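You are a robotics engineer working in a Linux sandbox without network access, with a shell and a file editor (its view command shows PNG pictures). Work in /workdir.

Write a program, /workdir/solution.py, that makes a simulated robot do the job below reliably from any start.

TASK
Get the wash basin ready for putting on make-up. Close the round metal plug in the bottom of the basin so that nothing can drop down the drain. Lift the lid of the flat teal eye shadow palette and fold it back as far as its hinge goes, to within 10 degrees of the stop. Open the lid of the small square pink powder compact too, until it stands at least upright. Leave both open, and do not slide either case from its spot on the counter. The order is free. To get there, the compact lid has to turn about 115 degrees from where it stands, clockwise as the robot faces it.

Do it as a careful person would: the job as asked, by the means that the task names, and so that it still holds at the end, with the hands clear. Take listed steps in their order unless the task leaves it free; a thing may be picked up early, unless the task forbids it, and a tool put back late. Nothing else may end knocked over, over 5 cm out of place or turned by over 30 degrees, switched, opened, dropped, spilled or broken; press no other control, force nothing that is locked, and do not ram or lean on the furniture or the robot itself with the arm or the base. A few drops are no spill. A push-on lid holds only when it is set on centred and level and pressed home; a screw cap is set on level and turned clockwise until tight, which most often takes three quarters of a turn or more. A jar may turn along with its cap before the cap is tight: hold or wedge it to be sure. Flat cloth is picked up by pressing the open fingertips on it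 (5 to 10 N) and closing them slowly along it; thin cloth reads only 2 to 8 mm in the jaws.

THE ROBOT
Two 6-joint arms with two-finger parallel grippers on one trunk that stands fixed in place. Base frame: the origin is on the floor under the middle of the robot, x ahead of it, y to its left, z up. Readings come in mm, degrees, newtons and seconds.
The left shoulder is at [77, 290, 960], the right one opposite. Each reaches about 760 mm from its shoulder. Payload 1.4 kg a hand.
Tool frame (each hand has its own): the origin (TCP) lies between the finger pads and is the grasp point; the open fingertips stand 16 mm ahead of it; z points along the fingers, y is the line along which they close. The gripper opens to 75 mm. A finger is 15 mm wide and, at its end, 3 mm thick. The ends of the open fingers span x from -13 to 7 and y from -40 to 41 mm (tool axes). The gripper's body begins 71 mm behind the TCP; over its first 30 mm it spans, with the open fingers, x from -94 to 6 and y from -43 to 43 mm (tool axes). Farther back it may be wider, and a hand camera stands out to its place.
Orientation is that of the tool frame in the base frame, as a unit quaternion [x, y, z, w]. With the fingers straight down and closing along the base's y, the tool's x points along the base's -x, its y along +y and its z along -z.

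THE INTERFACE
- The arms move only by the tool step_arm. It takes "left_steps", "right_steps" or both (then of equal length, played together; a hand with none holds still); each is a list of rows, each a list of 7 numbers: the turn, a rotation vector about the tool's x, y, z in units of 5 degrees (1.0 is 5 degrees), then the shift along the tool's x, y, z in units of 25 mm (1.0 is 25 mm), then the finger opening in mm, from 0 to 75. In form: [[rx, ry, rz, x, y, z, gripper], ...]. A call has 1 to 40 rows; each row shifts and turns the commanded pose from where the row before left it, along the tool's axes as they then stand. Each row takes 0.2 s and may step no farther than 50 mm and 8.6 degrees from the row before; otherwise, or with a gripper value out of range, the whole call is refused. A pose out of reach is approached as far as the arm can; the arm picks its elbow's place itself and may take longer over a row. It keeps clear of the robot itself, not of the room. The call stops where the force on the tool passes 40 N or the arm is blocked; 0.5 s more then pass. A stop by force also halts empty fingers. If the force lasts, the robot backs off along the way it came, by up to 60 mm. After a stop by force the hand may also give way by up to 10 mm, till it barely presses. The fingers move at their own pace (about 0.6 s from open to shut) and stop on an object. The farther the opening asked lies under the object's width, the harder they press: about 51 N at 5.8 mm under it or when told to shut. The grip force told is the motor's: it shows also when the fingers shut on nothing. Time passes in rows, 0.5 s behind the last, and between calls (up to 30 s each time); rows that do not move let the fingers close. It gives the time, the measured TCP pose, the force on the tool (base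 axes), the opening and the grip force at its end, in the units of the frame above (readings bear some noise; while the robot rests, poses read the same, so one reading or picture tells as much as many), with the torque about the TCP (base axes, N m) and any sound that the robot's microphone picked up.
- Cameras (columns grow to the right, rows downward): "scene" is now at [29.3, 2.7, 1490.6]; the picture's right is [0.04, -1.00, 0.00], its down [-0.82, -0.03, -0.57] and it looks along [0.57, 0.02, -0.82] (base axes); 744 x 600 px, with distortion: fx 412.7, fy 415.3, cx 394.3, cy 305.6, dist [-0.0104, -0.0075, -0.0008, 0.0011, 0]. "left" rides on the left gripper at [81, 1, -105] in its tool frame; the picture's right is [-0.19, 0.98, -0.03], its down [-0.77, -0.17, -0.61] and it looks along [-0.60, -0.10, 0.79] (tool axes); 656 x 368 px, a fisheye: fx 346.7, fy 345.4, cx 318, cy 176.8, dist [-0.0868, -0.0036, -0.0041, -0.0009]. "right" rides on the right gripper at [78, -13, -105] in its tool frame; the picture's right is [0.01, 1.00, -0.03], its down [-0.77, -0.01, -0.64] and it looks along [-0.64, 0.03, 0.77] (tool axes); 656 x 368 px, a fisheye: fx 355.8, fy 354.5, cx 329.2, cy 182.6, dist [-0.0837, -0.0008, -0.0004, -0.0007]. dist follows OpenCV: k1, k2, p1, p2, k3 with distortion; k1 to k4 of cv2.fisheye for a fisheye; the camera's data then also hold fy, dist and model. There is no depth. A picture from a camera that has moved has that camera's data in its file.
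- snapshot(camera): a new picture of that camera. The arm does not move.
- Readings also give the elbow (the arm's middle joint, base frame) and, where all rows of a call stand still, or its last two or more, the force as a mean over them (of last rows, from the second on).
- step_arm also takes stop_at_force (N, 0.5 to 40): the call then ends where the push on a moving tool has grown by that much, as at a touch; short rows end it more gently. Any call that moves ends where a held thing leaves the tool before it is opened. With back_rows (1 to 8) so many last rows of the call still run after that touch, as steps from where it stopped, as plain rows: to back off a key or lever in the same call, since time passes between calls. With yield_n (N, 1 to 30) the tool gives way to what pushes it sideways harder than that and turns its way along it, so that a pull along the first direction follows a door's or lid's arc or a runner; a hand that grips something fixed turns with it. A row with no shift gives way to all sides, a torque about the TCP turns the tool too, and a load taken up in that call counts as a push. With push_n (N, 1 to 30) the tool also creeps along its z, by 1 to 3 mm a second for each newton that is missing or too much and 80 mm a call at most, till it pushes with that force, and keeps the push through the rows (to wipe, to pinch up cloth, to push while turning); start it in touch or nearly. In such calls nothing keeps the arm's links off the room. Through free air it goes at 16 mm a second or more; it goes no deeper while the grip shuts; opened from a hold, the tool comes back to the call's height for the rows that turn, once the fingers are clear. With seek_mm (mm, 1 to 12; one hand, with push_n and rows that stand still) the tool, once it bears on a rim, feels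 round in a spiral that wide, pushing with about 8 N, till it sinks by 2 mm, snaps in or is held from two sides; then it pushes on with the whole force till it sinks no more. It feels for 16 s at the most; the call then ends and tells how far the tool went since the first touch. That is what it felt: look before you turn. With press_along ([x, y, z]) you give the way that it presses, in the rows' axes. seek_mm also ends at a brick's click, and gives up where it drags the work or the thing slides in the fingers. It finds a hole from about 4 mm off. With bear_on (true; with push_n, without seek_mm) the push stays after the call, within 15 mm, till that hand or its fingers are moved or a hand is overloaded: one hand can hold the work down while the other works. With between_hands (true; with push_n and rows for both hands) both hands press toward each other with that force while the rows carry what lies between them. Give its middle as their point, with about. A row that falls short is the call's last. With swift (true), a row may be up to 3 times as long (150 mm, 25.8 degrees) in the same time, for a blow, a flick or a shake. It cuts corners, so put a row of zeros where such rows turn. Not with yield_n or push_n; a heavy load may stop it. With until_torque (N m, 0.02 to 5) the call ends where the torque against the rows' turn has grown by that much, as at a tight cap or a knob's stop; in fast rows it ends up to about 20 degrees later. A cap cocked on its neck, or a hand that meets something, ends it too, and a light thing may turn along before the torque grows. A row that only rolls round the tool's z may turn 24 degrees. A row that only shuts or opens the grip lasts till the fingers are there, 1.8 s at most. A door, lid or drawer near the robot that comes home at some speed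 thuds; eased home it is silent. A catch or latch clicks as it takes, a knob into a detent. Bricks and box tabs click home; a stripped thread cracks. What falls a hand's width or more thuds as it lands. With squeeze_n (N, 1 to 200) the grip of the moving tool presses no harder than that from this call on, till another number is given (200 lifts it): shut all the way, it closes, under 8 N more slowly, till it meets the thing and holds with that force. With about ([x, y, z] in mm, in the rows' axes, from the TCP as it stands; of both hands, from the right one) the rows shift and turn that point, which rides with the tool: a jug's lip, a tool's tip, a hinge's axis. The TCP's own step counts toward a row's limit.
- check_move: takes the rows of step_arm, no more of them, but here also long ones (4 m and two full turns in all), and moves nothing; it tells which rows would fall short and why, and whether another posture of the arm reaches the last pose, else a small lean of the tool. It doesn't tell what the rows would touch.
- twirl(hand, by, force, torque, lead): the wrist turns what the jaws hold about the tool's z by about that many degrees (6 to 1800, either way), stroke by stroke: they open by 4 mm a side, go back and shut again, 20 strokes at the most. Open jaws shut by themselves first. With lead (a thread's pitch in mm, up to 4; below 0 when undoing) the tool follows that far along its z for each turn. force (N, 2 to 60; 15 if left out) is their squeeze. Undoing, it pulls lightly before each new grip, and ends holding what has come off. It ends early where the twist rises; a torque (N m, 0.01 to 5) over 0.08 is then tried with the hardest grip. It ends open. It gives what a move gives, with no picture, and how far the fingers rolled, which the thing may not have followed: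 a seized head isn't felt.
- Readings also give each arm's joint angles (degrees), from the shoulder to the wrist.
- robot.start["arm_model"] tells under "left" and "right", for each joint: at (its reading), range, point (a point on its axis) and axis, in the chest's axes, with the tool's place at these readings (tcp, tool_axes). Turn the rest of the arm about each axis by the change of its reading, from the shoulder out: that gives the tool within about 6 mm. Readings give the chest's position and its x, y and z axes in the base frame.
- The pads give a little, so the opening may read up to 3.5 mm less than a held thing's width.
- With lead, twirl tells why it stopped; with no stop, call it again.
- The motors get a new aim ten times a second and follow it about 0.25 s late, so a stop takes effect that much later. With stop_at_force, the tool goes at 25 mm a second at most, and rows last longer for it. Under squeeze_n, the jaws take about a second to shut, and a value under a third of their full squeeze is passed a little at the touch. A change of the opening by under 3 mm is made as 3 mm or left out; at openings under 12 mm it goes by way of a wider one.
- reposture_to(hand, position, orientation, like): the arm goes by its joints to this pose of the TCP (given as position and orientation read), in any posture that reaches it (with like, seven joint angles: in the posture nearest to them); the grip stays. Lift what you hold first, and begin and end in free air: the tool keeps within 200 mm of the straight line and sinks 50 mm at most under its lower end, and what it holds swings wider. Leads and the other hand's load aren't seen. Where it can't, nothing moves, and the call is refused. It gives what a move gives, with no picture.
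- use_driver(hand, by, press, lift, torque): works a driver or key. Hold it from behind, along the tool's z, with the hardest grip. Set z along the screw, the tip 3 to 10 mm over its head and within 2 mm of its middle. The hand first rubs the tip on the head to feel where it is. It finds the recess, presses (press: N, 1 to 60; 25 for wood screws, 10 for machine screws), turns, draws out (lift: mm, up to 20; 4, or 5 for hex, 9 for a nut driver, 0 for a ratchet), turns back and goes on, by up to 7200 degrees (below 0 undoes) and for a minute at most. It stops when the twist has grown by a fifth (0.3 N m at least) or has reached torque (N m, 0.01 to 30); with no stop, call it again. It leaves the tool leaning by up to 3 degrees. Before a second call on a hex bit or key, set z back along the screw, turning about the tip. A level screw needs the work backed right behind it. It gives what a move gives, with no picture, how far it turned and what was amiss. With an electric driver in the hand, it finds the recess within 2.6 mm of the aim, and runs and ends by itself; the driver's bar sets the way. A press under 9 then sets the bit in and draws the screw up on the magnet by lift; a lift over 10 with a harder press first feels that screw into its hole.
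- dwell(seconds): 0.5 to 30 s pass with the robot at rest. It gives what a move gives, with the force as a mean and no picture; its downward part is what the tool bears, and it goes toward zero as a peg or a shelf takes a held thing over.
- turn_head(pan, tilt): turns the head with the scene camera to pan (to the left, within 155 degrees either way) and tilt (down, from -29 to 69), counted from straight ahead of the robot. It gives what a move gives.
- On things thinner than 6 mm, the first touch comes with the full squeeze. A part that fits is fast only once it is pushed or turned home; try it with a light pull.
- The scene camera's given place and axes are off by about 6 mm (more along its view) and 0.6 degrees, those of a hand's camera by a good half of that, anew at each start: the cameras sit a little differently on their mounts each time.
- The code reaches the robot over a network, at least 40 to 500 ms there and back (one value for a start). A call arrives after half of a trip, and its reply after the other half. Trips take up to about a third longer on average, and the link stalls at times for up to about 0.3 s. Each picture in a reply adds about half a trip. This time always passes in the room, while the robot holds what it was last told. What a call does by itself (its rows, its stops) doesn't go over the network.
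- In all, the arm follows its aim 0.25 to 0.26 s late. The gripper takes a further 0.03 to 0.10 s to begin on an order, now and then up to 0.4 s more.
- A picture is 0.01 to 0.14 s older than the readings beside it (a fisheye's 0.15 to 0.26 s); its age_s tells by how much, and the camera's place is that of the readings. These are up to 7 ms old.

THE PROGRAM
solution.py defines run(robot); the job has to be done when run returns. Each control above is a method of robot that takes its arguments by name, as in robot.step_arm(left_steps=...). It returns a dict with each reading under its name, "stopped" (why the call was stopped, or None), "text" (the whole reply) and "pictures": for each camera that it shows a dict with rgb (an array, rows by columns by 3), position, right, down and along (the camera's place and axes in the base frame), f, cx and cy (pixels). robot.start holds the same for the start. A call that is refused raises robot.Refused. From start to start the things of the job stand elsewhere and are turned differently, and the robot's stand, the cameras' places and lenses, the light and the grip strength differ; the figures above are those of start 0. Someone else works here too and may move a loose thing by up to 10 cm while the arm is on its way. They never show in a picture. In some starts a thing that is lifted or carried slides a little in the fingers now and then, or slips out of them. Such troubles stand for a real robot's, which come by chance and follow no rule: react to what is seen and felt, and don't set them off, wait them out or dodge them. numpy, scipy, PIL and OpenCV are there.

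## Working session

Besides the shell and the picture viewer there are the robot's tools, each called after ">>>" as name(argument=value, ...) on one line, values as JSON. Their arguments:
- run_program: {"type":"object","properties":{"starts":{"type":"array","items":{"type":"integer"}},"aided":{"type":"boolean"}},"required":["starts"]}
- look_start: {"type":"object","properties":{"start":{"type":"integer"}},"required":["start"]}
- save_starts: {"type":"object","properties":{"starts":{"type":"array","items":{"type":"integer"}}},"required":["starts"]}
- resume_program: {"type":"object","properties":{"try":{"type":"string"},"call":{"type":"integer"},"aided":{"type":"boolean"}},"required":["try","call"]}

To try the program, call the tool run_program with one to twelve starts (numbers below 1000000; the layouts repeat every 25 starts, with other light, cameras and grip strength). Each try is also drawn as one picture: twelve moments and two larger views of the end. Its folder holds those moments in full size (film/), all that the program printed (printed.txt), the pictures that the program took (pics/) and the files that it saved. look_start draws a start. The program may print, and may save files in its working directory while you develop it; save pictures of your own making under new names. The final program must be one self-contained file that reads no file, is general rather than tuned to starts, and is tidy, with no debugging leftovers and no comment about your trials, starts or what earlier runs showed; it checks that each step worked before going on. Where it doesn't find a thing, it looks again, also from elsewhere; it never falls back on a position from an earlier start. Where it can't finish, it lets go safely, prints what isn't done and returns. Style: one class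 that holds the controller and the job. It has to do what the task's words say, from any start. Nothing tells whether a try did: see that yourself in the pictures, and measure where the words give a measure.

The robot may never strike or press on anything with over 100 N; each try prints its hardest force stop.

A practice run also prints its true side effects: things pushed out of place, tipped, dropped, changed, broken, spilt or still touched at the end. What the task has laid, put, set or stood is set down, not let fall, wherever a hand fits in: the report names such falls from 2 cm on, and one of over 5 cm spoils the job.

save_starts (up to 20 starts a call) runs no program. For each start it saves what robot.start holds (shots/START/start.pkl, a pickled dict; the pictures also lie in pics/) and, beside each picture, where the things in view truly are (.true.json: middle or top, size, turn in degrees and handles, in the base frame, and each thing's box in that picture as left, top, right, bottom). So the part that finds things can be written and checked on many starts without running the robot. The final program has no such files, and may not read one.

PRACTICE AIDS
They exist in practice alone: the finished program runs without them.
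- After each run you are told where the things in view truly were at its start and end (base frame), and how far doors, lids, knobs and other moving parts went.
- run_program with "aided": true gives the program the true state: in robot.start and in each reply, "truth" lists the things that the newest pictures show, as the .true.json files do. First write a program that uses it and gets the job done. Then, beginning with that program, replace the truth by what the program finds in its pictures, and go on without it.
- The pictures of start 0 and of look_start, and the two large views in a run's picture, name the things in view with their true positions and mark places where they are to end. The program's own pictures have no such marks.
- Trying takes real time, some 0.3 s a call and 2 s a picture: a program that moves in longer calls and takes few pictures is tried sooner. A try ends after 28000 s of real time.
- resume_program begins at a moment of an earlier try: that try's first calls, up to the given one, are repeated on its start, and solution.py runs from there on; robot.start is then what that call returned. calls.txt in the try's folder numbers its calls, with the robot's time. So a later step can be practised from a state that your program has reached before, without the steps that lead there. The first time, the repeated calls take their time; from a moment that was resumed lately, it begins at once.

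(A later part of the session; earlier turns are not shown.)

>>> run_program(starts=[300,301,302,303,304,305,306,307,308,309,310,311], aided=false)

```text
start 300: the program ran to its end; ended at 1579 s after 917 calls; force stops 0; side effects: none; picture: runs/112_start300/film.png
truly, at the start (base frame, mm): basin stopper middle [588.0, -122.0, 700.0], slid to 14.0 (shut 0.0, open 14.0); compact lid middle [731.0, 101.0, 814.0], turned to -0.0 degrees (shut 0.0, open 115.0); compact lid middle [321.0, -78.0, 814.0], turned to -0.0 degrees (shut 0.0, open 115.0); powder compact middle [321.0, -78.0, 803.0], turned 6.0 degrees; bath soap box middle [526.0, -394.0, 1054.0], turned -141.0 degrees; soap pump middle [504.0, -322.0, 972.0], slid to -0.0 (shut 0.0, open 12.0); soap bottle middle [500.0, -328.0, 875.0], turned -155.0 degrees; small rubber duck middle [571.0, -343.0, 1058.0], turned -171.0 degrees; framed picture middle [112.0, -754.0, 919.0], turned -141.0 degrees; sprayer trigger middle [245.0, -504.0, 684.0], turned to -0.0 degrees (shut 0.0, open 9.0); bidet sprayer middle [275.0, -525.0, 664.0], turned 129.0 degrees; tip-out tray middle [490.0, 59.0, 664.0], turned to -0.0 degrees (shut 0.0, open 40.0); flush lever middle [121.0, -500.0, 684.0], turned to -0.0 degrees (shut 0.0, open 32.0); body lotion bottle middle [29.0, -707.0, 838.0], turned 167.0 degrees; toothbrush middle [619.0, -344.0, 1129.0], turned -51.0 degrees; tank lid middle [57.0, -699.0, 737.0], turned 129.0 degrees
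truly, at the end (base frame, mm): basin stopper middle [588.0, -122.0, 686.0], slid to -0.0 (shut 0.0, open 14.0); compact lid middle [694.0, 83.0, 844.0], turned to 108.4 degrees (shut 0.0, open 115.0); compact lid middle [317.0, -30.0, 836.0], turned to 115.0 degrees (shut 0.0, open 115.0); toothbrush middle [619.0, -344.0, 1129.0], turned -51.0 degrees; bathroom light switch middle [672.0, 297.0, 1202.0], turned to 50.0 degrees (shut 0.0, open 50.0); small rubber duck middle [571.0, -343.0, 1058.0], turned -171.0 degrees; bath soap box middle [526.0, -394.0, 1054.0], turned -141.0 degrees; fan switch middle [705.0, 257.0, 1193.0], turned to -0.0 degrees (shut 0.0, open 50.0); right mirror door middle [490.0, -367.0, 1728.0], slid to 0.0 (shut 0.0, open 225.0); soap pump middle [504.0, -322.0, 972.0], slid to -0.0 (shut 0.0, open 12.0)
truly, parts that move: basin stopper slides from 0 (shut) to 14 (open) mm: 14 at the start, -0 to 14 on the way, -0 at the end; compact lid turns from 0 (shut) to 115 (open) degrees: -0 at the start, -0 to -0 on the way, -0 at the end; compact lid turns from 0 (shut) to 115 (open) degrees: -0 at the start, -0 to -0 on the way, -0 at the end; soap pump slides from 0 (shut) to 12 (open) mm: -0 at the start, -0 to -0 on the way, -0 at the end; sprayer trigger turns from 0 (shut) to 9 (open) degrees: -0 at the start, -0 to -0 on the way, -0 at the end; tip-out tray turns from 0 (shut) to 40 (open) degrees: -0 at the start, -0 to -0 on the way, -0 at the end; flush lever turns from 0 (shut) to 32 (open) degrees: -0 at the start, -0 to -0 on the way, -0 at the end; bathroom light switch turns from 0 (shut) to 50 (open) degrees: 50 at the start, 50 to 50 on the way, 50 at the end
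Trying again, as the left hand has missed the palette.
Trying again, as the left hand has missed the palette.
Trying again, as the right fingers don't get round the palette.
Trying again, as the right fingers don't get round the palette.
Trying again, as the right hand has missed the palette.
Trying again: opening the palette, as the right hand has missed the palette.
Trying again, as the lid doesn't stand as expected.
Trying again, as the right hand has missed the palette.
Trying again, as the right hand has missed the palette.
Trying again, as the right hand has missed the palette.
Trying again, as the right hand has missed the palette.
Trying again: opening the palette, as the right hand has missed the palette.
Not done: opening the palette, as the palette is nowhere to be seen.
Trying again: putting the shut palette straight, as the palette is nowhere to be seen.
Trying again: putting the shut palette straight, as the palette is nowhere to be seen.
Not done: putting the shut palette straight, as the palette is nowhere to be seen.

start 301: the program ran to its end; ended at 554 s after 338 calls; force stops 0; side effects: none; picture: runs/112_start301/film.png
truly, at the start (base frame, mm): basin stopper middle [518.0, 348.0, 702.0], slid to 14.0 (shut 0.0, open 14.0); compact lid middle [343.0, 608.0, 815.0], turned to -0.0 degrees (shut 0.0, open 115.0); compact lid middle [339.0, 135.0, 815.0], turned to -0.0 degrees (shut 0.0, open 115.0); flush lever middle [486.0, -252.0, 686.0], turned to -0.0 degrees (shut 0.0, open 32.0); body lotion pump middle [591.0, -422.0, 945.0], slid to -0.0 (shut 0.0, open 12.0); body lotion bottle middle [596.0, -417.0, 840.0], turned -105.0 degrees; powder compact middle [339.0, 135.0, 805.0], turned -154.0 degrees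; tank lid middle [592.0, -434.0, 739.0], turned 177.0 degrees; sprayer trigger middle [573.0, -163.0, 686.0], turned to -0.0 degrees (shut 0.0, open 9.0); framed picture middle [670.0, -429.0, 921.0], turned -93.0 degrees; bidet sprayer middle [608.0, -155.0, 666.0], turned 177.0 degrees; tip-out tray middle [318.0, 396.0, 666.0], turned to -0.0 degrees (shut 0.0, open 40.0); eye shadow palette middle [343.0, 608.0, 805.0], turned 125.0 degrees; soap pump middle [608.0, 135.0, 974.0], slid to -0.0 (shut 0.0, open 12.0); soap bottle middle [603.0, 129.0, 877.0], turned -161.0 degrees; cold basin tap middle [667.0, 258.0, 848.0], turned to 0.0 degrees (shut 0.0, open 120.0)
truly, at the end (base frame, mm): basin stopper middle [518.0, 348.0, 688.0], slid to 0.0 (shut 0.0, open 14.0); compact lid middle [302.0, 579.0, 843.0], turned to 114.9 degrees (shut 0.0, open 115.0); compact lid middle [356.0, 91.0, 836.0], turned to 115.0 degrees (shut 0.0, open 115.0); toothbrush middle [704.0, 222.0, 1131.0], turned -3.0 degrees; small rubber duck middle [671.0, 187.0, 1060.0], turned -123.0 degrees
truly, parts that move: basin stopper slides from 0 (shut) to 14 (open) mm: 14 at the start, -0 to 14 on the way, 0 at the end; compact lid turns from 0 (shut) to 115 (open) degrees: -0 at the start, -0 to -0 on the way, -0 at the end; compact lid turns from 0 (shut) to 115 (open) degrees: -0 at the start, -0 to -0 on the way, -0 at the end; flush lever turns from 0 (shut) to 32 (open) degrees: -0 at the start, -0 to -0 on the way, -0 at the end; body lotion pump slides from 0 (shut) to 12 (open) mm: -0 at the start, -0 to -0 on the way, -0 at the end; sprayer trigger turns from 0 (shut) to 9 (open) degrees: -0 at the start, -0 to -0 on the way, -0 at the end; tip-out tray turns from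 0 (shut) to 40 (open) degrees: -0 at the start, -0 to -0 on the way, -0 at the end; soap pump slides from 0 (shut) to 12 (open) mm: -0 at the start, -0 to -0 on the way, -0 at the end
Trying again, as the lid doesn't stand as expected.

start 302: the program ran to its end; ended at 1770 s after 1158 calls; force stops 0; side effects: none; picture: runs/112_start302/film.png
truly, at the start (base frame, mm): basin stopper middle [694.0, 194.0, 711.0], slid to 14.0 (shut 0.0, open 14.0); compact lid middle [591.0, 437.0, 824.0], turned to -0.0 degrees (shut 0.0, open 115.0); compact lid middle [527.0, -69.0, 824.0], turned to -0.0 degrees (shut 0.0, open 115.0); bathroom light switch middle [392.0, 496.0, 1213.0], turned to 50.0 degrees (shut 0.0, open 50.0); powder compact middle [527.0, -69.0, 814.0], turned 74.0 degrees; fan switch middle [444.0, 501.0, 1204.0], turned to -0.0 degrees (shut 0.0, open 50.0); tip-out tray middle [489.0, 213.0, 675.0], turned to -0.0 degrees (shut 0.0, open 40.0); eye shadow palette middle [591.0, 436.0, 815.0], turned -127.0 degrees
truly, at the end (base frame, mm): basin stopper middle [694.0, 194.0, 697.0], slid to 0.0 (shut 0.0, open 14.0); compact lid middle [607.0, 448.0, 824.0], turned to -0.0 degrees (shut 0.0, open 115.0); compact lid middle [527.0, -69.0, 824.0], turned to -0.0 degrees (shut 0.0, open 115.0); bathroom light switch middle [392.0, 496.0, 1213.0], turned to 50.0 degrees (shut 0.0, open 50.0); fan switch middle [444.0, 501.0, 1204.0], turned to -0.0 degrees (shut 0.0, open 50.0)
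truly, parts that move: basin stopper slides from 0 (shut) to 14 (open) mm: 14 at the start, -0 to 14 on the way, 0 at the end; compact lid turns from 0 (shut) to 115 (open) degrees: -0 at the start, -0 to -0 on the way, -0 at the end; compact lid turns from 0 (shut) to 115 (open) degrees: -0 at the start, -0 to -0 on the way, -0 at the end; bathroom light switch turns from 0 (shut) to 50 (open) degrees: 50 at the start, 50 to 50 on the way, 50 at the end; fan switch turns from 0 (shut) to 50 (open) degrees: -0 at the start, -0 to -0 on the way, -0 at the end; tip-out tray turns from 0 (shut) to 40 (open) degrees: -0 at the start, -0 to -0 on the way, -0 at the end; compact lid turns from 0 (shut) to 115 (open) degrees: -0 at the start, -0 to -0 on the way, -0 at the end; hot basin tap turns from 0 (shut) to 120 (open) degrees: 0 at the start, 0 to 0 on the way, 0 at the end
Trying again: opening the compact, as the right fingers don't get round the compact.
Trying again: opening the compact, as the right fingers don't get round the compact.
Not done: opening the compact, as the right fingers don't get round the compact.
Trying again, as the right hand has missed the palette.
Trying again, as the right hand has missed the palette.
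Trying again, as the right hand has missed the palette.
Trying again, as the right hand has missed the palette.
Trying again, as the right hand has missed the palette.
Trying again: opening the palette, as the right hand has missed the palette.
Trying again, as the right hand has missed the palette.
Trying again, as the right hand has missed the palette.
Trying again, as the right hand has missed the palette.
Trying again, as the right hand has missed the palette.
Trying again, as the right hand has missed the palette.
Trying again: opening the palette, as the right hand has missed the palette.
Trying again, as the right hand has missed the palette.
Trying again, as the right hand has missed the palette.
Trying again, as the right hand has missed the palette.
Trying again, as the right hand has missed the palette.
Trying again, as the right hand has missed the palette.
Not done: opening the palette, as the right hand has missed the palette.

start 303: the program ran to its end; ended at 829 s after 431 calls; force stops 0; side effects: none; picture: runs/112_start303/film.png
truly, at the start (base frame, mm): basin stopper middle [691.0, -33.0, 695.0], slid to 14.0 (shut 0.0, open 14.0); compact lid middle [635.0, 243.0, 810.0], turned to -0.0 degrees (shut 0.0, open 115.0); compact lid middle [493.0, -217.0, 809.0], turned to -0.0 degrees (shut 0.0, open 115.0); powder compact middle [494.0, -217.0, 799.0], turned -104.0 degrees; bathroom light switch middle [436.0, 309.0, 1198.0], turned to 50.0 degrees (shut 0.0, open 50.0); fan switch middle [488.0, 307.0, 1188.0], turned to -0.0 degrees (shut 0.0, open 50.0); tip-out tray middle [491.0, 15.0, 660.0], turned to -0.0 degrees (shut 0.0, open 40.0)
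truly, at the end (base frame, mm): basin stopper middle [691.0, -33.0, 695.0], slid to 14.0 (shut 0.0, open 14.0); compact lid middle [692.0, 243.0, 837.0], turned to 115.0 degrees (shut 0.0, open 115.0); compact lid middle [531.0, -228.0, 833.0], turned to 104.7 degrees (shut 0.0, open 115.0); bathroom light switch middle [436.0, 309.0, 1198.0], turned to 50.0 degrees (shut 0.0, open 50.0); fan switch middle [488.0, 307.0, 1188.0], turned to -0.0 degrees (shut 0.0, open 50.0)
truly, parts that move: basin stopper slides from 0 (shut) to 14 (open) mm: 14 at the start, 14 to 14 on the way, 14 at the end; compact lid turns from 0 (shut) to 115 (open) degrees: -0 at the start, -0 to -0 on the way, -0 at the end; compact lid turns from 0 (shut) to 115 (open) degrees: -0 at the start, -0 to -0 on the way, -0 at the end; bathroom light switch turns from 0 (shut) to 50 (open) degrees: 50 at the start, 50 to 50 on the way, 50 at the end; fan switch turns from 0 (shut) to 50 (open) degrees: -0 at the start, -0 to -0 on the way, -0 at the end; tip-out tray turns from 0 (shut) to 40 (open) degrees: -0 at the start, -0 to -0 on the way, -0 at the end; compact lid turns from 0 (shut) to 115 (open) degrees: -0 at the start, -0 to -0 on the way, -0 at the end; hot basin tap turns from 0 (shut) to 120 (open) degrees: 0 at the start, 0 to 0 on the way, 0 at the end
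Trying again: closing the plug, as a pose is out of reach.
Trying again: closing the plug, as a pose is out of reach.
Not done: closing the plug, as a pose is out of reach.

start 304: the program ran to its end; ended at 412 s after 209 calls; force stops 0; side effects: none; picture: runs/112_start304/film.png
truly, at the start (base frame, mm): basin stopper middle [586.0, -1.0, 710.0], slid to 14.0 (shut 0.0, open 14.0); compact lid middle [631.0, 307.0, 824.0], turned to -0.0 degrees (shut 0.0, open 115.0); compact lid middle [320.0, -63.0, 822.0], turned to -0.0 degrees (shut 0.0, open 115.0); framed picture middle [230.0, -708.0, 930.0], turned -130.0 degrees; body lotion bottle middle [179.0, -653.0, 849.0], turned -142.0 degrees; sprayer trigger middle [316.0, -438.0, 695.0], turned to -0.0 degrees (shut 0.0, open 9.0); bidet sprayer middle [349.0, -453.0, 674.0], turned 140.0 degrees; flush lever middle [193.0, -456.0, 695.0], turned to -0.0 degrees (shut 0.0, open 32.0); bath soap box middle [573.0, -279.0, 1065.0], turned -130.0 degrees; soap pump middle [527.0, -197.0, 982.0], slid to -0.0 (shut 0.0, open 12.0); soap bottle middle [524.0, -204.0, 885.0], turned -150.0 degrees; powder compact middle [320.0, -62.0, 813.0], turned -5.0 degrees; tank lid middle [166.0, -664.0, 748.0], turned 140.0 degrees; tip-out tray middle [458.0, 160.0, 675.0], turned to -0.0 degrees (shut 0.0, open 40.0); eye shadow palette middle [631.0, 307.0, 814.0], turned 149.0 degrees; small rubber duck middle [609.0, -221.0, 1068.0], turned -160.0 degrees
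truly, at the end (base frame, mm): basin stopper middle [586.0, -1.0, 696.0], slid to -0.0 (shut 0.0, open 14.0); compact lid middle [635.0, 308.0, 824.0], turned to -0.0 degrees (shut 0.0, open 115.0); compact lid middle [322.0, -21.0, 842.0], turned to 115.0 degrees (shut 0.0, open 115.0); bathroom light switch middle [594.0, 426.0, 1212.0], turned to 50.0 degrees (shut 0.0, open 50.0); toothbrush middle [656.0, -214.0, 1140.0], turned -40.0 degrees; fan switch middle [634.0, 392.0, 1203.0], turned to -0.0 degrees (shut 0.0, open 50.0); bath soap box middle [573.0, -279.0, 1065.0], turned -130.0 degrees; small rubber duck middle [609.0, -221.0, 1068.0], turned -160.0 degrees; soap pump middle [527.0, -197.0, 982.0], slid to -0.0 (shut 0.0, open 12.0); right mirror door middle [533.0, -259.0, 1738.0], slid to 0.0 (shut 0.0, open 225.0)
truly, parts that move: basin stopper slides from 0 (shut) to 14 (open) mm: 14 at the start, -0 to 14 on the way, -0 at the end; compact lid turns from 0 (shut) to 115 (open) degrees: -0 at the start, -0 to -0 on the way, -0 at the end; compact lid turns from 0 (shut) to 115 (open) degrees: -0 at the start, -0 to -0 on the way, -0 at the end; sprayer trigger turns from 0 (shut) to 9 (open) degrees: -0 at the start, -0 to -0 on the way, -0 at the end; flush lever turns from 0 (shut) to 32 (open) degrees: -0 at the start, -0 to -0 on the way, -0 at the end; soap pump slides from 0 (shut) to 12 (open) mm: -0 at the start, -0 to -0 on the way, -0 at the end; tip-out tray turns from 0 (shut) to 40 (open) degrees: -0 at the start, -0 to -0 on the way, -0 at the end; bathroom light switch turns from 0 (shut) to 50 (open) degrees: 50 at the start, 50 to 50 on the way, 50 at the end
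Trying again, as the compact has slipped from a hand.
Not done: opening the palette, as the palette is too wide for the jaws and tips under them.

start 305: the program ran to its end; ended at 572 s after 325 calls; force stops 0; side effects: none; picture: runs/112_start305/film.png
truly, at the start (base frame, mm): basin stopper middle [613.0, -42.0, 701.0], slid to 14.0 (shut 0.0, open 14.0); compact lid middle [751.0, 192.0, 816.0], turned to -0.0 degrees (shut 0.0, open 115.0); compact lid middle [317.0, -76.0, 814.0], turned to -0.0 degrees (shut 0.0, open 115.0); powder compact middle [318.0, -75.0, 805.0], turned -54.0 degrees; soap pump middle [585.0, -295.0, 973.0], slid to -0.0 (shut 0.0, open 12.0); tip-out tray middle [492.0, 125.0, 666.0], turned to -0.0 degrees (shut 0.0, open 40.0); soap bottle middle [579.0, -300.0, 876.0], turned -169.0 degrees; bath soap box middle [588.0, -319.0, 1056.0], turned -133.0 degrees; small rubber duck middle [626.0, -263.0, 1059.0], turned -163.0 degrees
truly, at the end (base frame, mm): basin stopper middle [613.0, -42.0, 687.0], slid to 0.0 (shut 0.0, open 14.0); compact lid middle [802.0, 172.0, 844.0], turned to 112.1 degrees (shut 0.0, open 115.0); compact lid middle [353.0, -49.0, 836.0], turned to 114.9 degrees (shut 0.0, open 115.0); bathroom light switch middle [640.0, 385.0, 1204.0], turned to 50.0 degrees (shut 0.0, open 50.0); toothbrush middle [673.0, -258.0, 1131.0], turned -43.0 degrees; bath soap box middle [588.0, -319.0, 1056.0], turned -133.0 degrees; fan switch middle [678.0, 349.0, 1194.0], turned to -0.0 degrees (shut 0.0, open 50.0); small rubber duck middle [626.0, -263.0, 1059.0], turned -163.0 degrees; right mirror door middle [549.0, -297.0, 1729.0], slid to 0.0 (shut 0.0, open 225.0)
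truly, parts that move: basin stopper slides from 0 (shut) to 14 (open) mm: 14 at the start, -0 to 14 on the way, 0 at the end; compact lid turns from 0 (shut) to 115 (open) degrees: -0 at the start, -0 to -0 on the way, -0 at the end; compact lid turns from 0 (shut) to 115 (open) degrees: -0 at the start, -0 to 114.9 on the way, 114.9 at the end; soap pump slides from 0 (shut) to 12 (open) mm: -0 at the start, -0 to -0 on the way, -0 at the end; tip-out tray turns from 0 (shut) to 40 (open) degrees: -0 at the start, -0 to -0 on the way, -0 at the end; bathroom light switch turns from 0 (shut) to 50 (open) degrees: 50 at the start, 50 to 50 on the way, 50 at the end; fan switch turns from 0 (shut) to 50 (open) degrees: -0 at the start, -0 to -0 on the way, -0 at the end; right mirror door slides from 0 (shut) to 225 (open) mm: 0 at the start, 0 to 0 on the way, 0 at the end

start 306: the program ran to its end; ended at 511 s after 316 calls; force stops 0; side effects: none; picture: runs/112_start306/film.png
truly, at the start (base frame, mm): basin stopper middle [532.0, 342.0, 703.0], slid to 14.0 (shut 0.0, open 14.0); compact lid middle [513.0, 607.0, 817.0], turned to -0.0 degrees (shut 0.0, open 115.0); compact lid middle [438.0, 104.0, 816.0], turned to -0.0 degrees (shut 0.0, open 115.0); powder compact middle [438.0, 104.0, 806.0], turned 75.0 degrees; tip-out tray middle [333.0, 392.0, 667.0], turned to -0.0 degrees (shut 0.0, open 40.0); soap pump middle [605.0, 150.0, 974.0], slid to -0.0 (shut 0.0, open 12.0); soap bottle middle [606.0, 143.0, 877.0], turned -113.0 degrees; eye shadow palette middle [513.0, 606.0, 807.0], turned 173.0 degrees; cold basin tap middle [681.0, 251.0, 849.0], turned to 0.0 degrees (shut 0.0, open 120.0); hot basin tap middle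 [687.0, 361.0, 849.0], turned to 0.0 degrees (shut 0.0, open 120.0); small rubber duck middle [684.0, 180.0, 1060.0], turned -123.0 degrees; drain lift rod middle [701.0, 305.0, 871.0], slid to -0.0 (shut 0.0, open 20.0); fan switch middle [332.0, 683.0, 1195.0], turned to -0.0 degrees (shut 0.0, open 50.0); bathroom light switch middle [280.0, 686.0, 1205.0], turned to 50.0 degrees (shut 0.0, open 50.0); bath soap box middle [691.0, 113.0, 1057.0], turned -93.0 degrees
truly, at the end (base frame, mm): basin stopper middle [532.0, 342.0, 689.0], slid to 0.0 (shut 0.0, open 14.0); compact lid middle [511.0, 555.0, 846.0], turned to 115.0 degrees (shut 0.0, open 115.0); compact lid middle [400.0, 113.0, 839.0], turned to 115.0 degrees (shut 0.0, open 115.0); toothbrush middle [717.0, 215.0, 1132.0], turned -3.0 degrees; small rubber duck middle [684.0, 180.0, 1060.0], turned -123.0 degrees
truly, parts that move: basin stopper slides from 0 (shut) to 14 (open) mm: 14 at the start, 0 to 14 on the way, 0 at the end; compact lid turns from 0 (shut) to 115 (open) degrees: -0 at the start, -0 to -0 on the way, -0 at the end; compact lid turns from 0 (shut) to 115 (open) degrees: -0 at the start, -0 to -0 on the way, -0 at the end; tip-out tray turns from 0 (shut) to 40 (open) degrees: -0 at the start, -0 to -0 on the way, -0 at the end; soap pump slides from 0 (shut) to 12 (open) mm: -0 at the start, -0 to -0 on the way, -0 at the end; cold basin tap turns from 0 (shut) to 120 (open) degrees: 0 at the start, 0 to 0 on the way, 0 at the end; hot basin tap turns from 0 (shut) to 120 (open) degrees: 0 at the start, 0 to 0 on the way, 0 at the end; drain lift rod slides from 0 (shut) to 20 (open) mm: -0 at the start, -0 to 20 on the way, 20 at the end

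start 307: the program ran to its end; ended at 520 s after 302 calls; force stops 0; side effects: none; picture: runs/112_start307/film.png
truly, at the start (base frame, mm): basin stopper middle [560.0, -61.0, 693.0], slid to 14.0 (shut 0.0, open 14.0); compact lid middle [650.0, 217.0, 804.0], turned to -0.0 degrees (shut 0.0, open 115.0); compact lid middle [348.0, -160.0, 806.0], turned to -0.0 degrees (shut 0.0, open 115.0); soap pump middle [432.0, -236.0, 964.0], slid to -0.0 (shut 0.0, open 12.0); powder compact middle [348.0, -159.0, 796.0], turned 37.0 degrees; soap bottle middle [426.0, -241.0, 867.0], turned -171.0 degrees; bath soap box middle [496.0, -332.0, 1047.0], turned -141.0 degrees; small rubber duck middle [541.0, -282.0, 1050.0], turned -171.0 degrees; cold basin tap middle [591.0, -232.0, 839.0], turned to 0.0 degrees (shut 0.0, open 120.0); tip-out tray middle [464.0, 121.0, 657.0], turned to -0.0 degrees (shut 0.0, open 40.0); toothbrush middle [589.0, -283.0, 1122.0], turned -51.0 degrees; drain lift rod middle [645.0, -211.0, 861.0], slid to -0.0 (shut 0.0, open 20.0); eye shadow palette middle [650.0, 217.0, 795.0], turned -169.0 degrees; hot basin tap middle [677.0, -163.0, 839.0], turned to 0.0 degrees (shut 0.0, open 120.0); sprayer trigger middle [213.0, -440.0, 677.0], turned to -0.0 degrees (shut 0.0, open 9.0)
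truly, at the end (base frame, mm): basin stopper middle [560.0, -61.0, 679.0], slid to 0.0 (shut 0.0, open 14.0); compact lid middle [659.0, 162.0, 830.0], turned to 115.0 degrees (shut 0.0, open 115.0); compact lid middle [321.0, -121.0, 826.0], turned to 115.0 degrees (shut 0.0, open 115.0); toothbrush middle [589.0, -283.0, 1122.0], turned -51.0 degrees; bath soap box middle [496.0, -332.0, 1047.0], turned -141.0 degrees; bathroom light switch middle [647.0, 357.0, 1195.0], turned to 50.0 degrees (shut 0.0, open 50.0); small rubber duck middle [541.0, -282.0, 1050.0], turned -171.0 degrees; fan switch middle [680.0, 316.0, 1185.0], turned to -0.0 degrees (shut 0.0, open 50.0); right mirror door middle [460.0, -305.0, 1720.0], slid to 0.0 (shut 0.0, open 225.0); soap pump middle [432.0, -236.0, 964.0], slid to -0.0 (shut 0.0, open 12.0)
truly, parts that move: basin stopper slides from 0 (shut) to 14 (open) mm: 14 at the start, -0 to 14 on the way, 0 at the end; compact lid turns from 0 (shut) to 115 (open) degrees: -0 at the start, -0 to -0 on the way, -0 at the end; compact lid turns from 0 (shut) to 115 (open) degrees: -0 at the start, -0 to -0 on the way, -0 at the end; soap pump slides from 0 (shut) to 12 (open) mm: -0 at the start, -0 to -0 on the way, -0 at the end; cold basin tap turns from 0 (shut) to 120 (open) degrees: 0 at the start, 0 to 0 on the way, 0 at the end; tip-out tray turns from 0 (shut) to 40 (open) degrees: -0 at the start, -0 to -0 on the way, -0 at the end; drain lift rod slides from 0 (shut) to 20 (open) mm: -0 at the start, -0 to 20 on the way, 20 at the end; hot basin tap turns from 0 (shut) to 120 (open) degrees: 0 at the start, 0 to 0 on the way, 0 at the end

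start 308: the program ran to its end; ended at 488 s after 300 calls; force stops 0; side effects: none; picture: runs/112_start308/film.png
truly, at the start (base frame, mm): basin stopper middle [593.0, -1.0, 706.0], slid to 14.0 (shut 0.0, open 14.0); compact lid middle [683.0, 240.0, 819.0], turned to -0.0 degrees (shut 0.0, open 115.0); compact lid middle [432.0, -170.0, 819.0], turned to -0.0 degrees (shut 0.0, open 115.0); powder compact middle [432.0, -170.0, 809.0], turned -41.0 degrees; soap pump middle [557.0, -199.0, 977.0], slid to -0.0 (shut 0.0, open 12.0); soap bottle middle [553.0, -205.0, 880.0], turned -156.0 degrees; tip-out tray middle [460.0, 156.0, 670.0], turned to -0.0 degrees (shut 0.0, open 40.0); bath soap box middle [589.0, -280.0, 1060.0], turned -129.0 degrees; small rubber duck middle [623.0, -221.0, 1063.0], turned -159.0 degrees; eye shadow palette middle [682.0, 240.0, 810.0], turned 26.0 degrees; bathroom light switch middle [588.0, 426.0, 1208.0], turned to 50.0 degrees (shut 0.0, open 50.0); fan switch middle [629.0, 393.0, 1199.0], turned to -0.0 degrees (shut 0.0, open 50.0); cold basin tap middle [661.0, -162.0, 852.0], turned to 0.0 degrees (shut 0.0, open 120.0); toothbrush middle [669.0, -212.0, 1135.0], turned -39.0 degrees
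truly, at the end (base frame, mm): basin stopper middle [593.0, -1.0, 692.0], slid to 0.0 (shut 0.0, open 14.0); compact lid middle [664.0, 286.0, 843.0], turned to 115.0 degrees (shut 0.0, open 115.0); compact lid middle [466.0, -136.0, 840.0], turned to 115.0 degrees (shut 0.0, open 115.0); toothbrush middle [669.0, -212.0, 1135.0], turned -39.0 degrees; bath soap box middle [589.0, -280.0, 1060.0], turned -129.0 degrees; bathroom light switch middle [588.0, 426.0, 1208.0], turned to 50.0 degrees (shut 0.0, open 50.0); small rubber duck middle [623.0, -221.0, 1063.0], turned -159.0 degrees; fan switch middle [629.0, 393.0, 1199.0], turned to -0.0 degrees (shut 0.0, open 50.0); soap pump middle [557.0, -199.0, 977.0], slid to -0.0 (shut 0.0, open 12.0); right mirror door middle [548.0, -261.0, 1733.0], slid to 0.0 (shut 0.0, open 225.0)
truly, parts that move: basin stopper slides from 0 (shut) to 14 (open) mm: 14 at the start, -0 to 14 on the way, 0 at the end; compact lid turns from 0 (shut) to 115 (open) degrees: -0 at the start, -0 to -0 on the way, -0 at the end; compact lid turns from 0 (shut) to 115 (open) degrees: -0 at the start, -0 to -0 on the way, -0 at the end; soap pump slides from 0 (shut) to 12 (open) mm: -0 at the start, -0 to -0 on the way, -0 at the end; tip-out tray turns from 0 (shut) to 40 (open) degrees: -0 at the start, -0 to -0 on the way, -0 at the end; bathroom light switch turns from 0 (shut) to 50 (open) degrees: 50 at the start, 50 to 50 on the way, 50 at the end; fan switch turns from 0 (shut) to 50 (open) degrees: -0 at the start, -0 to -0 on the way, -0 at the end; cold basin tap turns from 0 (shut) to 120 (open) degrees: 0 at the start, 0 to 0 on the way, 0 at the end

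start 309: the program ran to its end; ended at 540 s after 298 calls; force stops 0; side effects: none; picture: runs/112_start309/film.png
truly, at the start (base frame, mm): basin stopper middle [623.0, -96.0, 701.0], slid to 14.0 (shut 0.0, open 14.0); compact lid middle [729.0, 208.0, 814.0], turned to -0.0 degrees (shut 0.0, open 115.0); compact lid middle [380.0, -108.0, 814.0], turned to -0.0 degrees (shut 0.0, open 115.0); powder compact middle [380.0, -108.0, 804.0], turned -58.0 degrees; soap pump middle [540.0, -289.0, 973.0], slid to -0.0 (shut 0.0, open 12.0); soap bottle middle [535.0, -296.0, 876.0], turned -154.0 degrees; tip-out tray middle [525.0, 85.0, 665.0], turned to -0.0 degrees (shut 0.0, open 40.0); bath soap box middle [562.0, -368.0, 1056.0], turned -141.0 degrees; small rubber duck middle [607.0, -317.0, 1059.0], turned -171.0 degrees
truly, at the end (base frame, mm): basin stopper middle [623.0, -96.0, 687.0], slid to 0.0 (shut 0.0, open 14.0); compact lid middle [701.0, 250.0, 841.0], turned to 114.5 degrees (shut 0.0, open 115.0); compact lid middle [420.0, -83.0, 836.0], turned to 115.0 degrees (shut 0.0, open 115.0); toothbrush middle [654.0, -318.0, 1131.0], turned -51.0 degrees; bathroom light switch middle [706.0, 323.0, 1203.0], turned to 50.0 degrees (shut 0.0, open 50.0); bath soap box middle [562.0, -368.0, 1056.0], turned -141.0 degrees; small rubber duck middle [607.0, -317.0, 1059.0], turned -171.0 degrees; fan switch middle [739.0, 282.0, 1194.0], turned to -0.0 degrees (shut 0.0, open 50.0); right mirror door middle [526.0, -341.0, 1729.0], slid to 0.0 (shut 0.0, open 225.0); soap pump middle [540.0, -289.0, 973.0], slid to -0.0 (shut 0.0, open 12.0)
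truly, parts that move: basin stopper slides from 0 (shut) to 14 (open) mm: 14 at the start, -0 to 14 on the way, 0 at the end; compact lid turns from 0 (shut) to 115 (open) degrees: -0 at the start, -0 to -0 on the way, -0 at the end; compact lid turns from 0 (shut) to 115 (open) degrees: -0 at the start, -0 to -0 on the way, -0 at the end; soap pump slides from 0 (shut) to 12 (open) mm: -0 at the start, -0 to -0 on the way, -0 at the end; tip-out tray turns from 0 (shut) to 40 (open) degrees: -0 at the start, -0 to -0 on the way, -0 at the end; bathroom light switch turns from 0 (shut) to 50 (open) degrees: 50 at the start, 50 to 50 on the way, 50 at the end; fan switch turns from 0 (shut) to 50 (open) degrees: -0 at the start, -0 to -0 on the way, -0 at the end; right mirror door slides from 0 (shut) to 225 (open) mm: 0 at the start, 0 to 0 on the way, 0 at the end

start 310: the program ran to its end; ended at 582 s after 332 calls; force stops 0; side effects: none; picture: runs/112_start310/film.png
truly, at the start (base frame, mm): basin stopper middle [619.0, -71.0, 708.0], slid to 14.0 (shut 0.0, open 14.0); compact lid middle [701.0, 201.0, 820.0], turned to -0.0 degrees (shut 0.0, open 115.0); compact lid middle [364.0, -104.0, 820.0], turned to -0.0 degrees (shut 0.0, open 115.0); powder compact middle [364.0, -104.0, 811.0], turned -133.0 degrees; soap pump middle [589.0, -265.0, 980.0], slid to -0.0 (shut 0.0, open 12.0); soap bottle middle [583.0, -270.0, 882.0], turned -173.0 degrees; bath soap box middle [576.0, -346.0, 1062.0], turned -137.0 degrees; small rubber duck middle [617.0, -292.0, 1066.0], turned -167.0 degrees; cold basin tap middle [663.0, -239.0, 854.0], turned to 0.0 degrees (shut 0.0, open 120.0); toothbrush middle [665.0, -290.0,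 1137.0], turned -47.0 degrees; drain lift rod middle [715.0, -214.0, 877.0], slid to -0.0 (shut 0.0, open 20.0); tip-out tray middle [508.0, 103.0, 672.0], turned to -0.0 degrees (shut 0.0, open 40.0)
truly, at the end (base frame, mm): basin stopper middle [619.0, -71.0, 694.0], slid to 0.0 (shut 0.0, open 14.0); compact lid middle [720.0, 147.0, 847.0], turned to 115.0 degrees (shut 0.0, open 115.0); compact lid middle [394.0, -136.0, 843.0], turned to 105.7 degrees (shut 0.0, open 115.0); bathroom light switch middle [672.0, 353.0, 1210.0], turned to 50.0 degrees (shut 0.0, open 50.0); fan switch middle [708.0, 315.0, 1201.0], turned to -0.0 degrees (shut 0.0, open 50.0); toothbrush middle [665.0, -290.0, 1137.0], turned -47.0 degrees; bath soap box middle [576.0, -346.0, 1062.0], turned -137.0 degrees; right mirror door middle [538.0, -322.0, 1735.0], slid to 0.0 (shut 0.0, open 225.0); small rubber duck middle [617.0, -292.0, 1066.0], turned -167.0 degrees
truly, parts that move: basin stopper slides from 0 (shut) to 14 (open) mm: 14 at the start, 0 to 14 on the way, 0 at the end; compact lid turns from 0 (shut) to 115 (open) degrees: -0 at the start, -0 to -0 on the way, 0 at the end; compact lid turns from 0 (shut) to 115 (open) degrees: -0 at the start, -0 to -0 on the way, -0 at the end; soap pump slides from 0 (shut) to 12 (open) mm: -0 at the start, -0 to -0 on the way, -0 at the end; cold basin tap turns from 0 (shut) to 120 (open) degrees: 0 at the start, 0 to 0 on the way, 0 at the end; drain lift rod slides from 0 (shut) to 20 (open) mm: -0 at the start, -0 to 20 on the way, 20 at the end; tip-out tray turns from 0 (shut) to 40 (open) degrees: -0 at the start, -0 to -0 on the way, -0 at the end; bathroom light switch turns from 0 (shut) to 50 (open) degrees: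 50 at the start, 50 to 50 on the way, 50 at the end
Trying again, as the compact has slipped from a hand.

start 311: the program ran to its end; ended at 639 s after 348 calls; force stops 0; side effects: none; picture: runs/112_start311/film.png
truly, at the start (base frame, mm): basin stopper middle [495.0, 409.0, 706.0], slid to 14.0 (shut 0.0, open 14.0); compact lid middle [454.0, 684.0, 819.0], turned to -0.0 degrees (shut 0.0, open 115.0); compact lid middle [473.0, 177.0, 818.0], turned to -0.0 degrees (shut 0.0, open 115.0); powder compact middle [473.0, 176.0, 809.0], turned 108.0 degrees; tip-out tray middle [291.0, 438.0, 670.0], turned to -0.0 degrees (shut 0.0, open 40.0); eye shadow palette middle [454.0, 684.0, 810.0], turned 161.0 degrees; fan switch middle [260.0, 728.0, 1199.0], turned to -0.0 degrees (shut 0.0, open 50.0); bathroom light switch middle [208.0, 725.0, 1208.0], turned to 50.0 degrees (shut 0.0, open 50.0); hot basin tap middle [646.0, 444.0, 852.0], turned to 0.0 degrees (shut 0.0, open 120.0); drain lift rod middle [666.0, 390.0, 875.0], slid to -0.0 (shut 0.0, open 20.0); cold basin tap middle [652.0, 334.0, 852.0], turned to 0.0 degrees (shut 0.0, open 120.0); soap pump middle [631.0, 218.0, 978.0], slid to -0.0 (shut 0.0, open 12.0); small rubber duck middle [663.0, 265.0, 1064.0], turned -117.0 degrees; soap bottle middle [632.0, 211.0, 880.0], turned -118.0 degrees; flush lever middle [522.0, -191.0, 690.0], turned to -0.0 degrees (shut 0.0, open 32.0); toothbrush middle [692.0, 302.0, 1135.0], turned 3.0 degrees
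truly, at the end (base frame, mm): basin stopper middle [495.0, 409.0, 692.0], slid to 0.0 (shut 0.0, open 14.0); compact lid middle [433.0, 635.0, 847.0], turned to 115.0 degrees (shut 0.0, open 115.0); compact lid middle [435.0, 165.0, 836.0], turned to 115.0 degrees (shut 0.0, open 115.0); toothbrush middle [692.0, 302.0, 1135.0], turned 3.0 degrees; small rubber duck middle [663.0, 265.0, 1064.0], turned -117.0 degrees; bath soap box middle [677.0, 198.0, 1060.0], turned -87.0 degrees
truly, parts that move: basin stopper slides from 0 (shut) to 14 (open) mm: 14 at the start, 0 to 14 on the way, 0 at the end; compact lid turns from 0 (shut) to 115 (open) degrees: -0 at the start, -0 to -0 on the way, -0 at the end; compact lid turns from 0 (shut) to 115 (open) degrees: -0 at the start, -0 to -0 on the way, -0 at the end; tip-out tray turns from 0 (shut) to 40 (open) degrees: -0 at the start, -0 to -0 on the way, -0 at the end; fan switch turns from 0 (shut) to 50 (open) degrees: -0 at the start, -0 to -0 on the way, -0 at the end; bathroom light switch turns from 0 (shut) to 50 (open) degrees: 50 at the start, 50 to 50 on the way, 50 at the end; hot basin tap turns from 0 (shut) to 120 (open) degrees: 0 at the start, 0 to 0 on the way, 0 at the end; drain lift rod slides from 0 (shut) to 20 (open) mm: -0 at the start, -0 to 20 on the way, 20 at the end
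Trying again, as the left arm was stopped on its way.
```

```bash
cd /workdir && for d in runs/112_*; do echo "$d: $(cat $d/printed.txt | cut -c1-160)"; done
```

```text
runs/112_start300: Trying again, as the left hand has missed the palette.
Trying again, as the left hand has missed the palette.
Trying again, as the right fingers don't get round the palette.
Trying again, as the right fingers don't get round the palette.
Trying again, as the right hand has missed the palette.
Trying again: opening the palette, as the right hand has missed the palette.
Trying again, as the lid doesn't stand as expected.
Trying again, as the right hand has missed the palette.
Trying again, as the right hand has missed the palette.
Trying again, as the right hand has missed the palette.
Trying again, as the right hand has missed the palette.
Trying again: opening the palette, as the right hand has missed the palette.
Not done: opening the palette, as the palette is nowhere to be seen.
Trying again: putting the shut palette straight, as the palette is nowhere to be seen.
Trying again: putting the shut palette straight, as the palette is nowhere to be seen.
Not done: putting the shut palette straight, as the palette is nowhere to be seen.
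runs/112_start301: Trying again, as the lid doesn't stand as expected.
runs/112_start302: Trying again: opening the compact, as the right fingers don't get round the compact.
Trying again: opening the compact, as the right fingers don't get round the compact.
Not done: opening the compact, as the right fingers don't get round the compact.
Trying again, as the right hand has missed the palette.
Trying again, as the right hand has missed the palette.
Trying again, as the right hand has missed the palette.
Trying again, as the right hand has missed the palette.
Trying again, as the right hand has missed the palette.
Trying again: opening the palette, as the right hand has missed the palette.
Trying again, as the right hand has missed the palette.
Trying again, as the right hand has missed the palette.
Trying again, as the right hand has missed the palette.
Trying again, as the right hand has missed the palette.
Trying again, as the right hand has missed the palette.
Trying again: opening the palette, as the right hand has missed the palette.
Trying again, as the right hand has missed the palette.
Trying again, as the right hand has missed the palette.
Trying again, as the right hand has missed the palette.
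Trying again, as the right hand has missed the palette.
Trying again, as the right hand has missed the palette.
Not done: opening the palette, as the right hand has missed the palette.
runs/112_start303: Trying again: closing the plug, as a pose is out of reach.
Trying again: closing the plug, as a pose is out of reach.
Not done: closing the plug, as a pose is out of reach.
runs/112_start304: Trying again, as the compact has slipped from a hand.
Not done: opening the palette, as the palette is too wide for the jaws and tips under them.
runs/112_start305: 
runs/112_start306: 
runs/112_start307: 
runs/112_start308: 
runs/112_start309: 
runs/112_start310: Trying again, as the compact has slipped from a hand.
runs/112_start311: Trying again, as the left arm was stopped on its way.
```

```bash
cd /workdir && ls runs/112_start302/pics | head -30 | tr '\n' ' '; cat runs/112_start302/pics/$(ls runs/112_start302/pics | grep right.json | sed -n 2p); ls dev | tr '\n' ' '; grep -l fit_mount dev/*.py
```

```text
000_left.json 000_left.png 000_right.json 000_right.png 000_scene.json 000_scene.png 002_left.json 002_left.png 003_right.json 003_right.png 005_left.json 005_left.png 006_right.json 006_right.png 009_left.json 009_left.png 010_right.json 010_right.png 012_left.json 012_left.png 013_right.json 013_right.png 015_left.json 015_left.png 016_right.json 016_right.png 017_scene.json 017_scene.png 018_scene.json 018_scene.png {"position": [139.3, -270.9, 1159.5], "right": [-0.5366, 0.8191, 0.2025], "down": [0.1975, -0.1114, 0.974], "along": [0.8204, 0.5626, -0.102], "f": 336.7, "cx": 325.7, "cy": 187.6, "fy": 335.4, "dist": [-0.0866, 0.0018, -0.0018, -0.0011], "model": "fisheye", "age_s": 0.238}a1.py a2.py a3.py a4.py a5.py c.png c1.py cal.py cam.py cl.py crop.py door.py dp.py e1.py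 e10.py e11.py e12.py e13.py e14.py e15.py e16.py e17.py e18.py e2.py e3.py e4.py e5.py e6.py e7.py e8.py e9.py ed.py fits.py geo.py j1.py j10.py j11.py j12.py j13.py j2.py j3.py j4.py j5.py j6.py j7.py j8.py j9.py k1.py kin.py l2.py l3.py last lay.png lay.py lays.py lg.py lg2.py lib0.py lib1.py lib2.py lint.py m0.png m1.png m2.png m3.png mk mont.py ms.py o1.py o10.py o11.py o12.py o13.py o14.py o15.py o16.py o17.py o18.py o2.py o3.py o4.py o5.py o6.py o7.py o8.py o9.py p1.py pl.py pl2.py pl3.py q.py q2.py sc.py sc2.py sc3.py slide.py sol_067.py summ.py t.png t1.png t2.png t_left.png t_right.png tile.py tips.py top.py tr vis0.py vw.py w1.py w10.py w11.py w12.py w13.py w2.py w20.py w21.py w22.py w23.py w3.py w4.py w5.py w6.py w7.py w8.py w9.py wall.py wall2.py wrap.py zoom.py dev/sol_067.py
dev/w5.py
```

View /workdir/runs/112_start300/film.png

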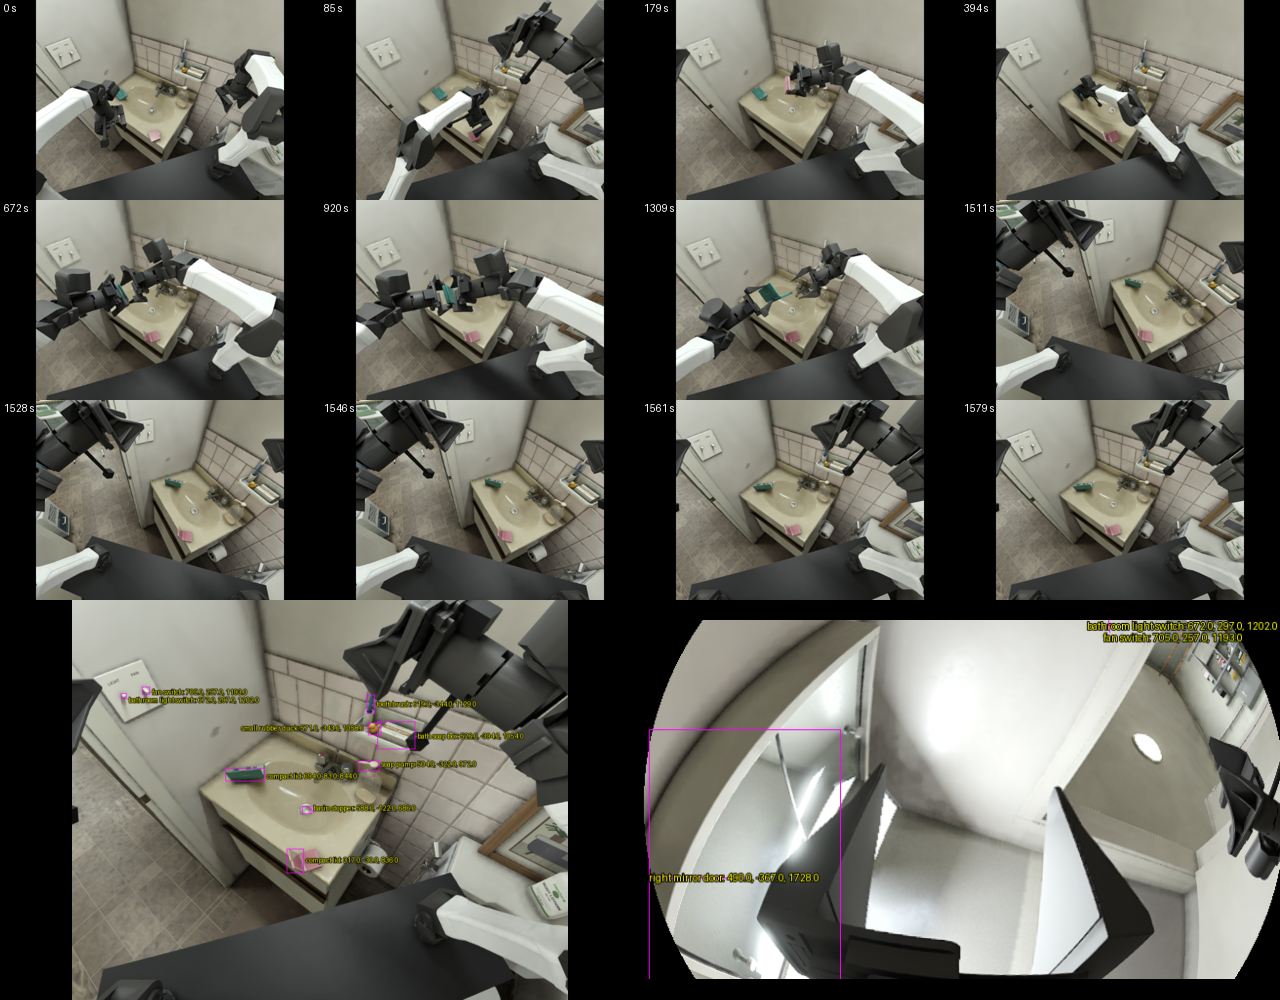

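```bash
cd /workdir; ls; wc -l src/*.py; ls runs | tail -20; cat src/mk
```

```text
dev
pics
runs
shots
solution.py
src
start0
  166 src/a_head.py
  369 src/b_view.py
  184 src/b_ways.py
  268 src/c_robot.py
   94 src/d_job.py
   90 src/dbg.py
  342 src/e_case.py
   54 src/f_plug.py
    5 src/final.py
  228 src/g_run.py
 1800 total
106_start222
106_start223
106_start224
107_start223
108_start223
109_start223
110_start223
111_start223
112_start300
112_start301
112_start302
112_start303
112_start304
112_start305
112_start306
112_start307
112_start308
112_start309
112_start310
112_start311
#!/bin/sh
# mk job [run mark]
cd /workdir; python src/final.py /tmp/final.py; cat /tmp/final.py src/dbg.py dev/$1.py > solution.py
[ -n "$2" ] && python - $2 $3 <<'P'
import sys,glob,pickle
d=glob.glob('/workdir/runs/%s*'%sys.argv[1])[0]
t,s=pickle.load(open(d+'/log.pkl','rb'))['marks'][sys.argv[2]]
open('/workdir/solution.py','a').write('\nRESUME=%r\nFROM=%r\n'%(s,sys.argv[2]))
print(d,'call',[l.split()[0] for l in open(d+'/calls.txt') if l.split()[0].isdigit() and abs(float(l.split()[1])-t)<.06])
P
python dev/lint.py solution.py; exit 0
```

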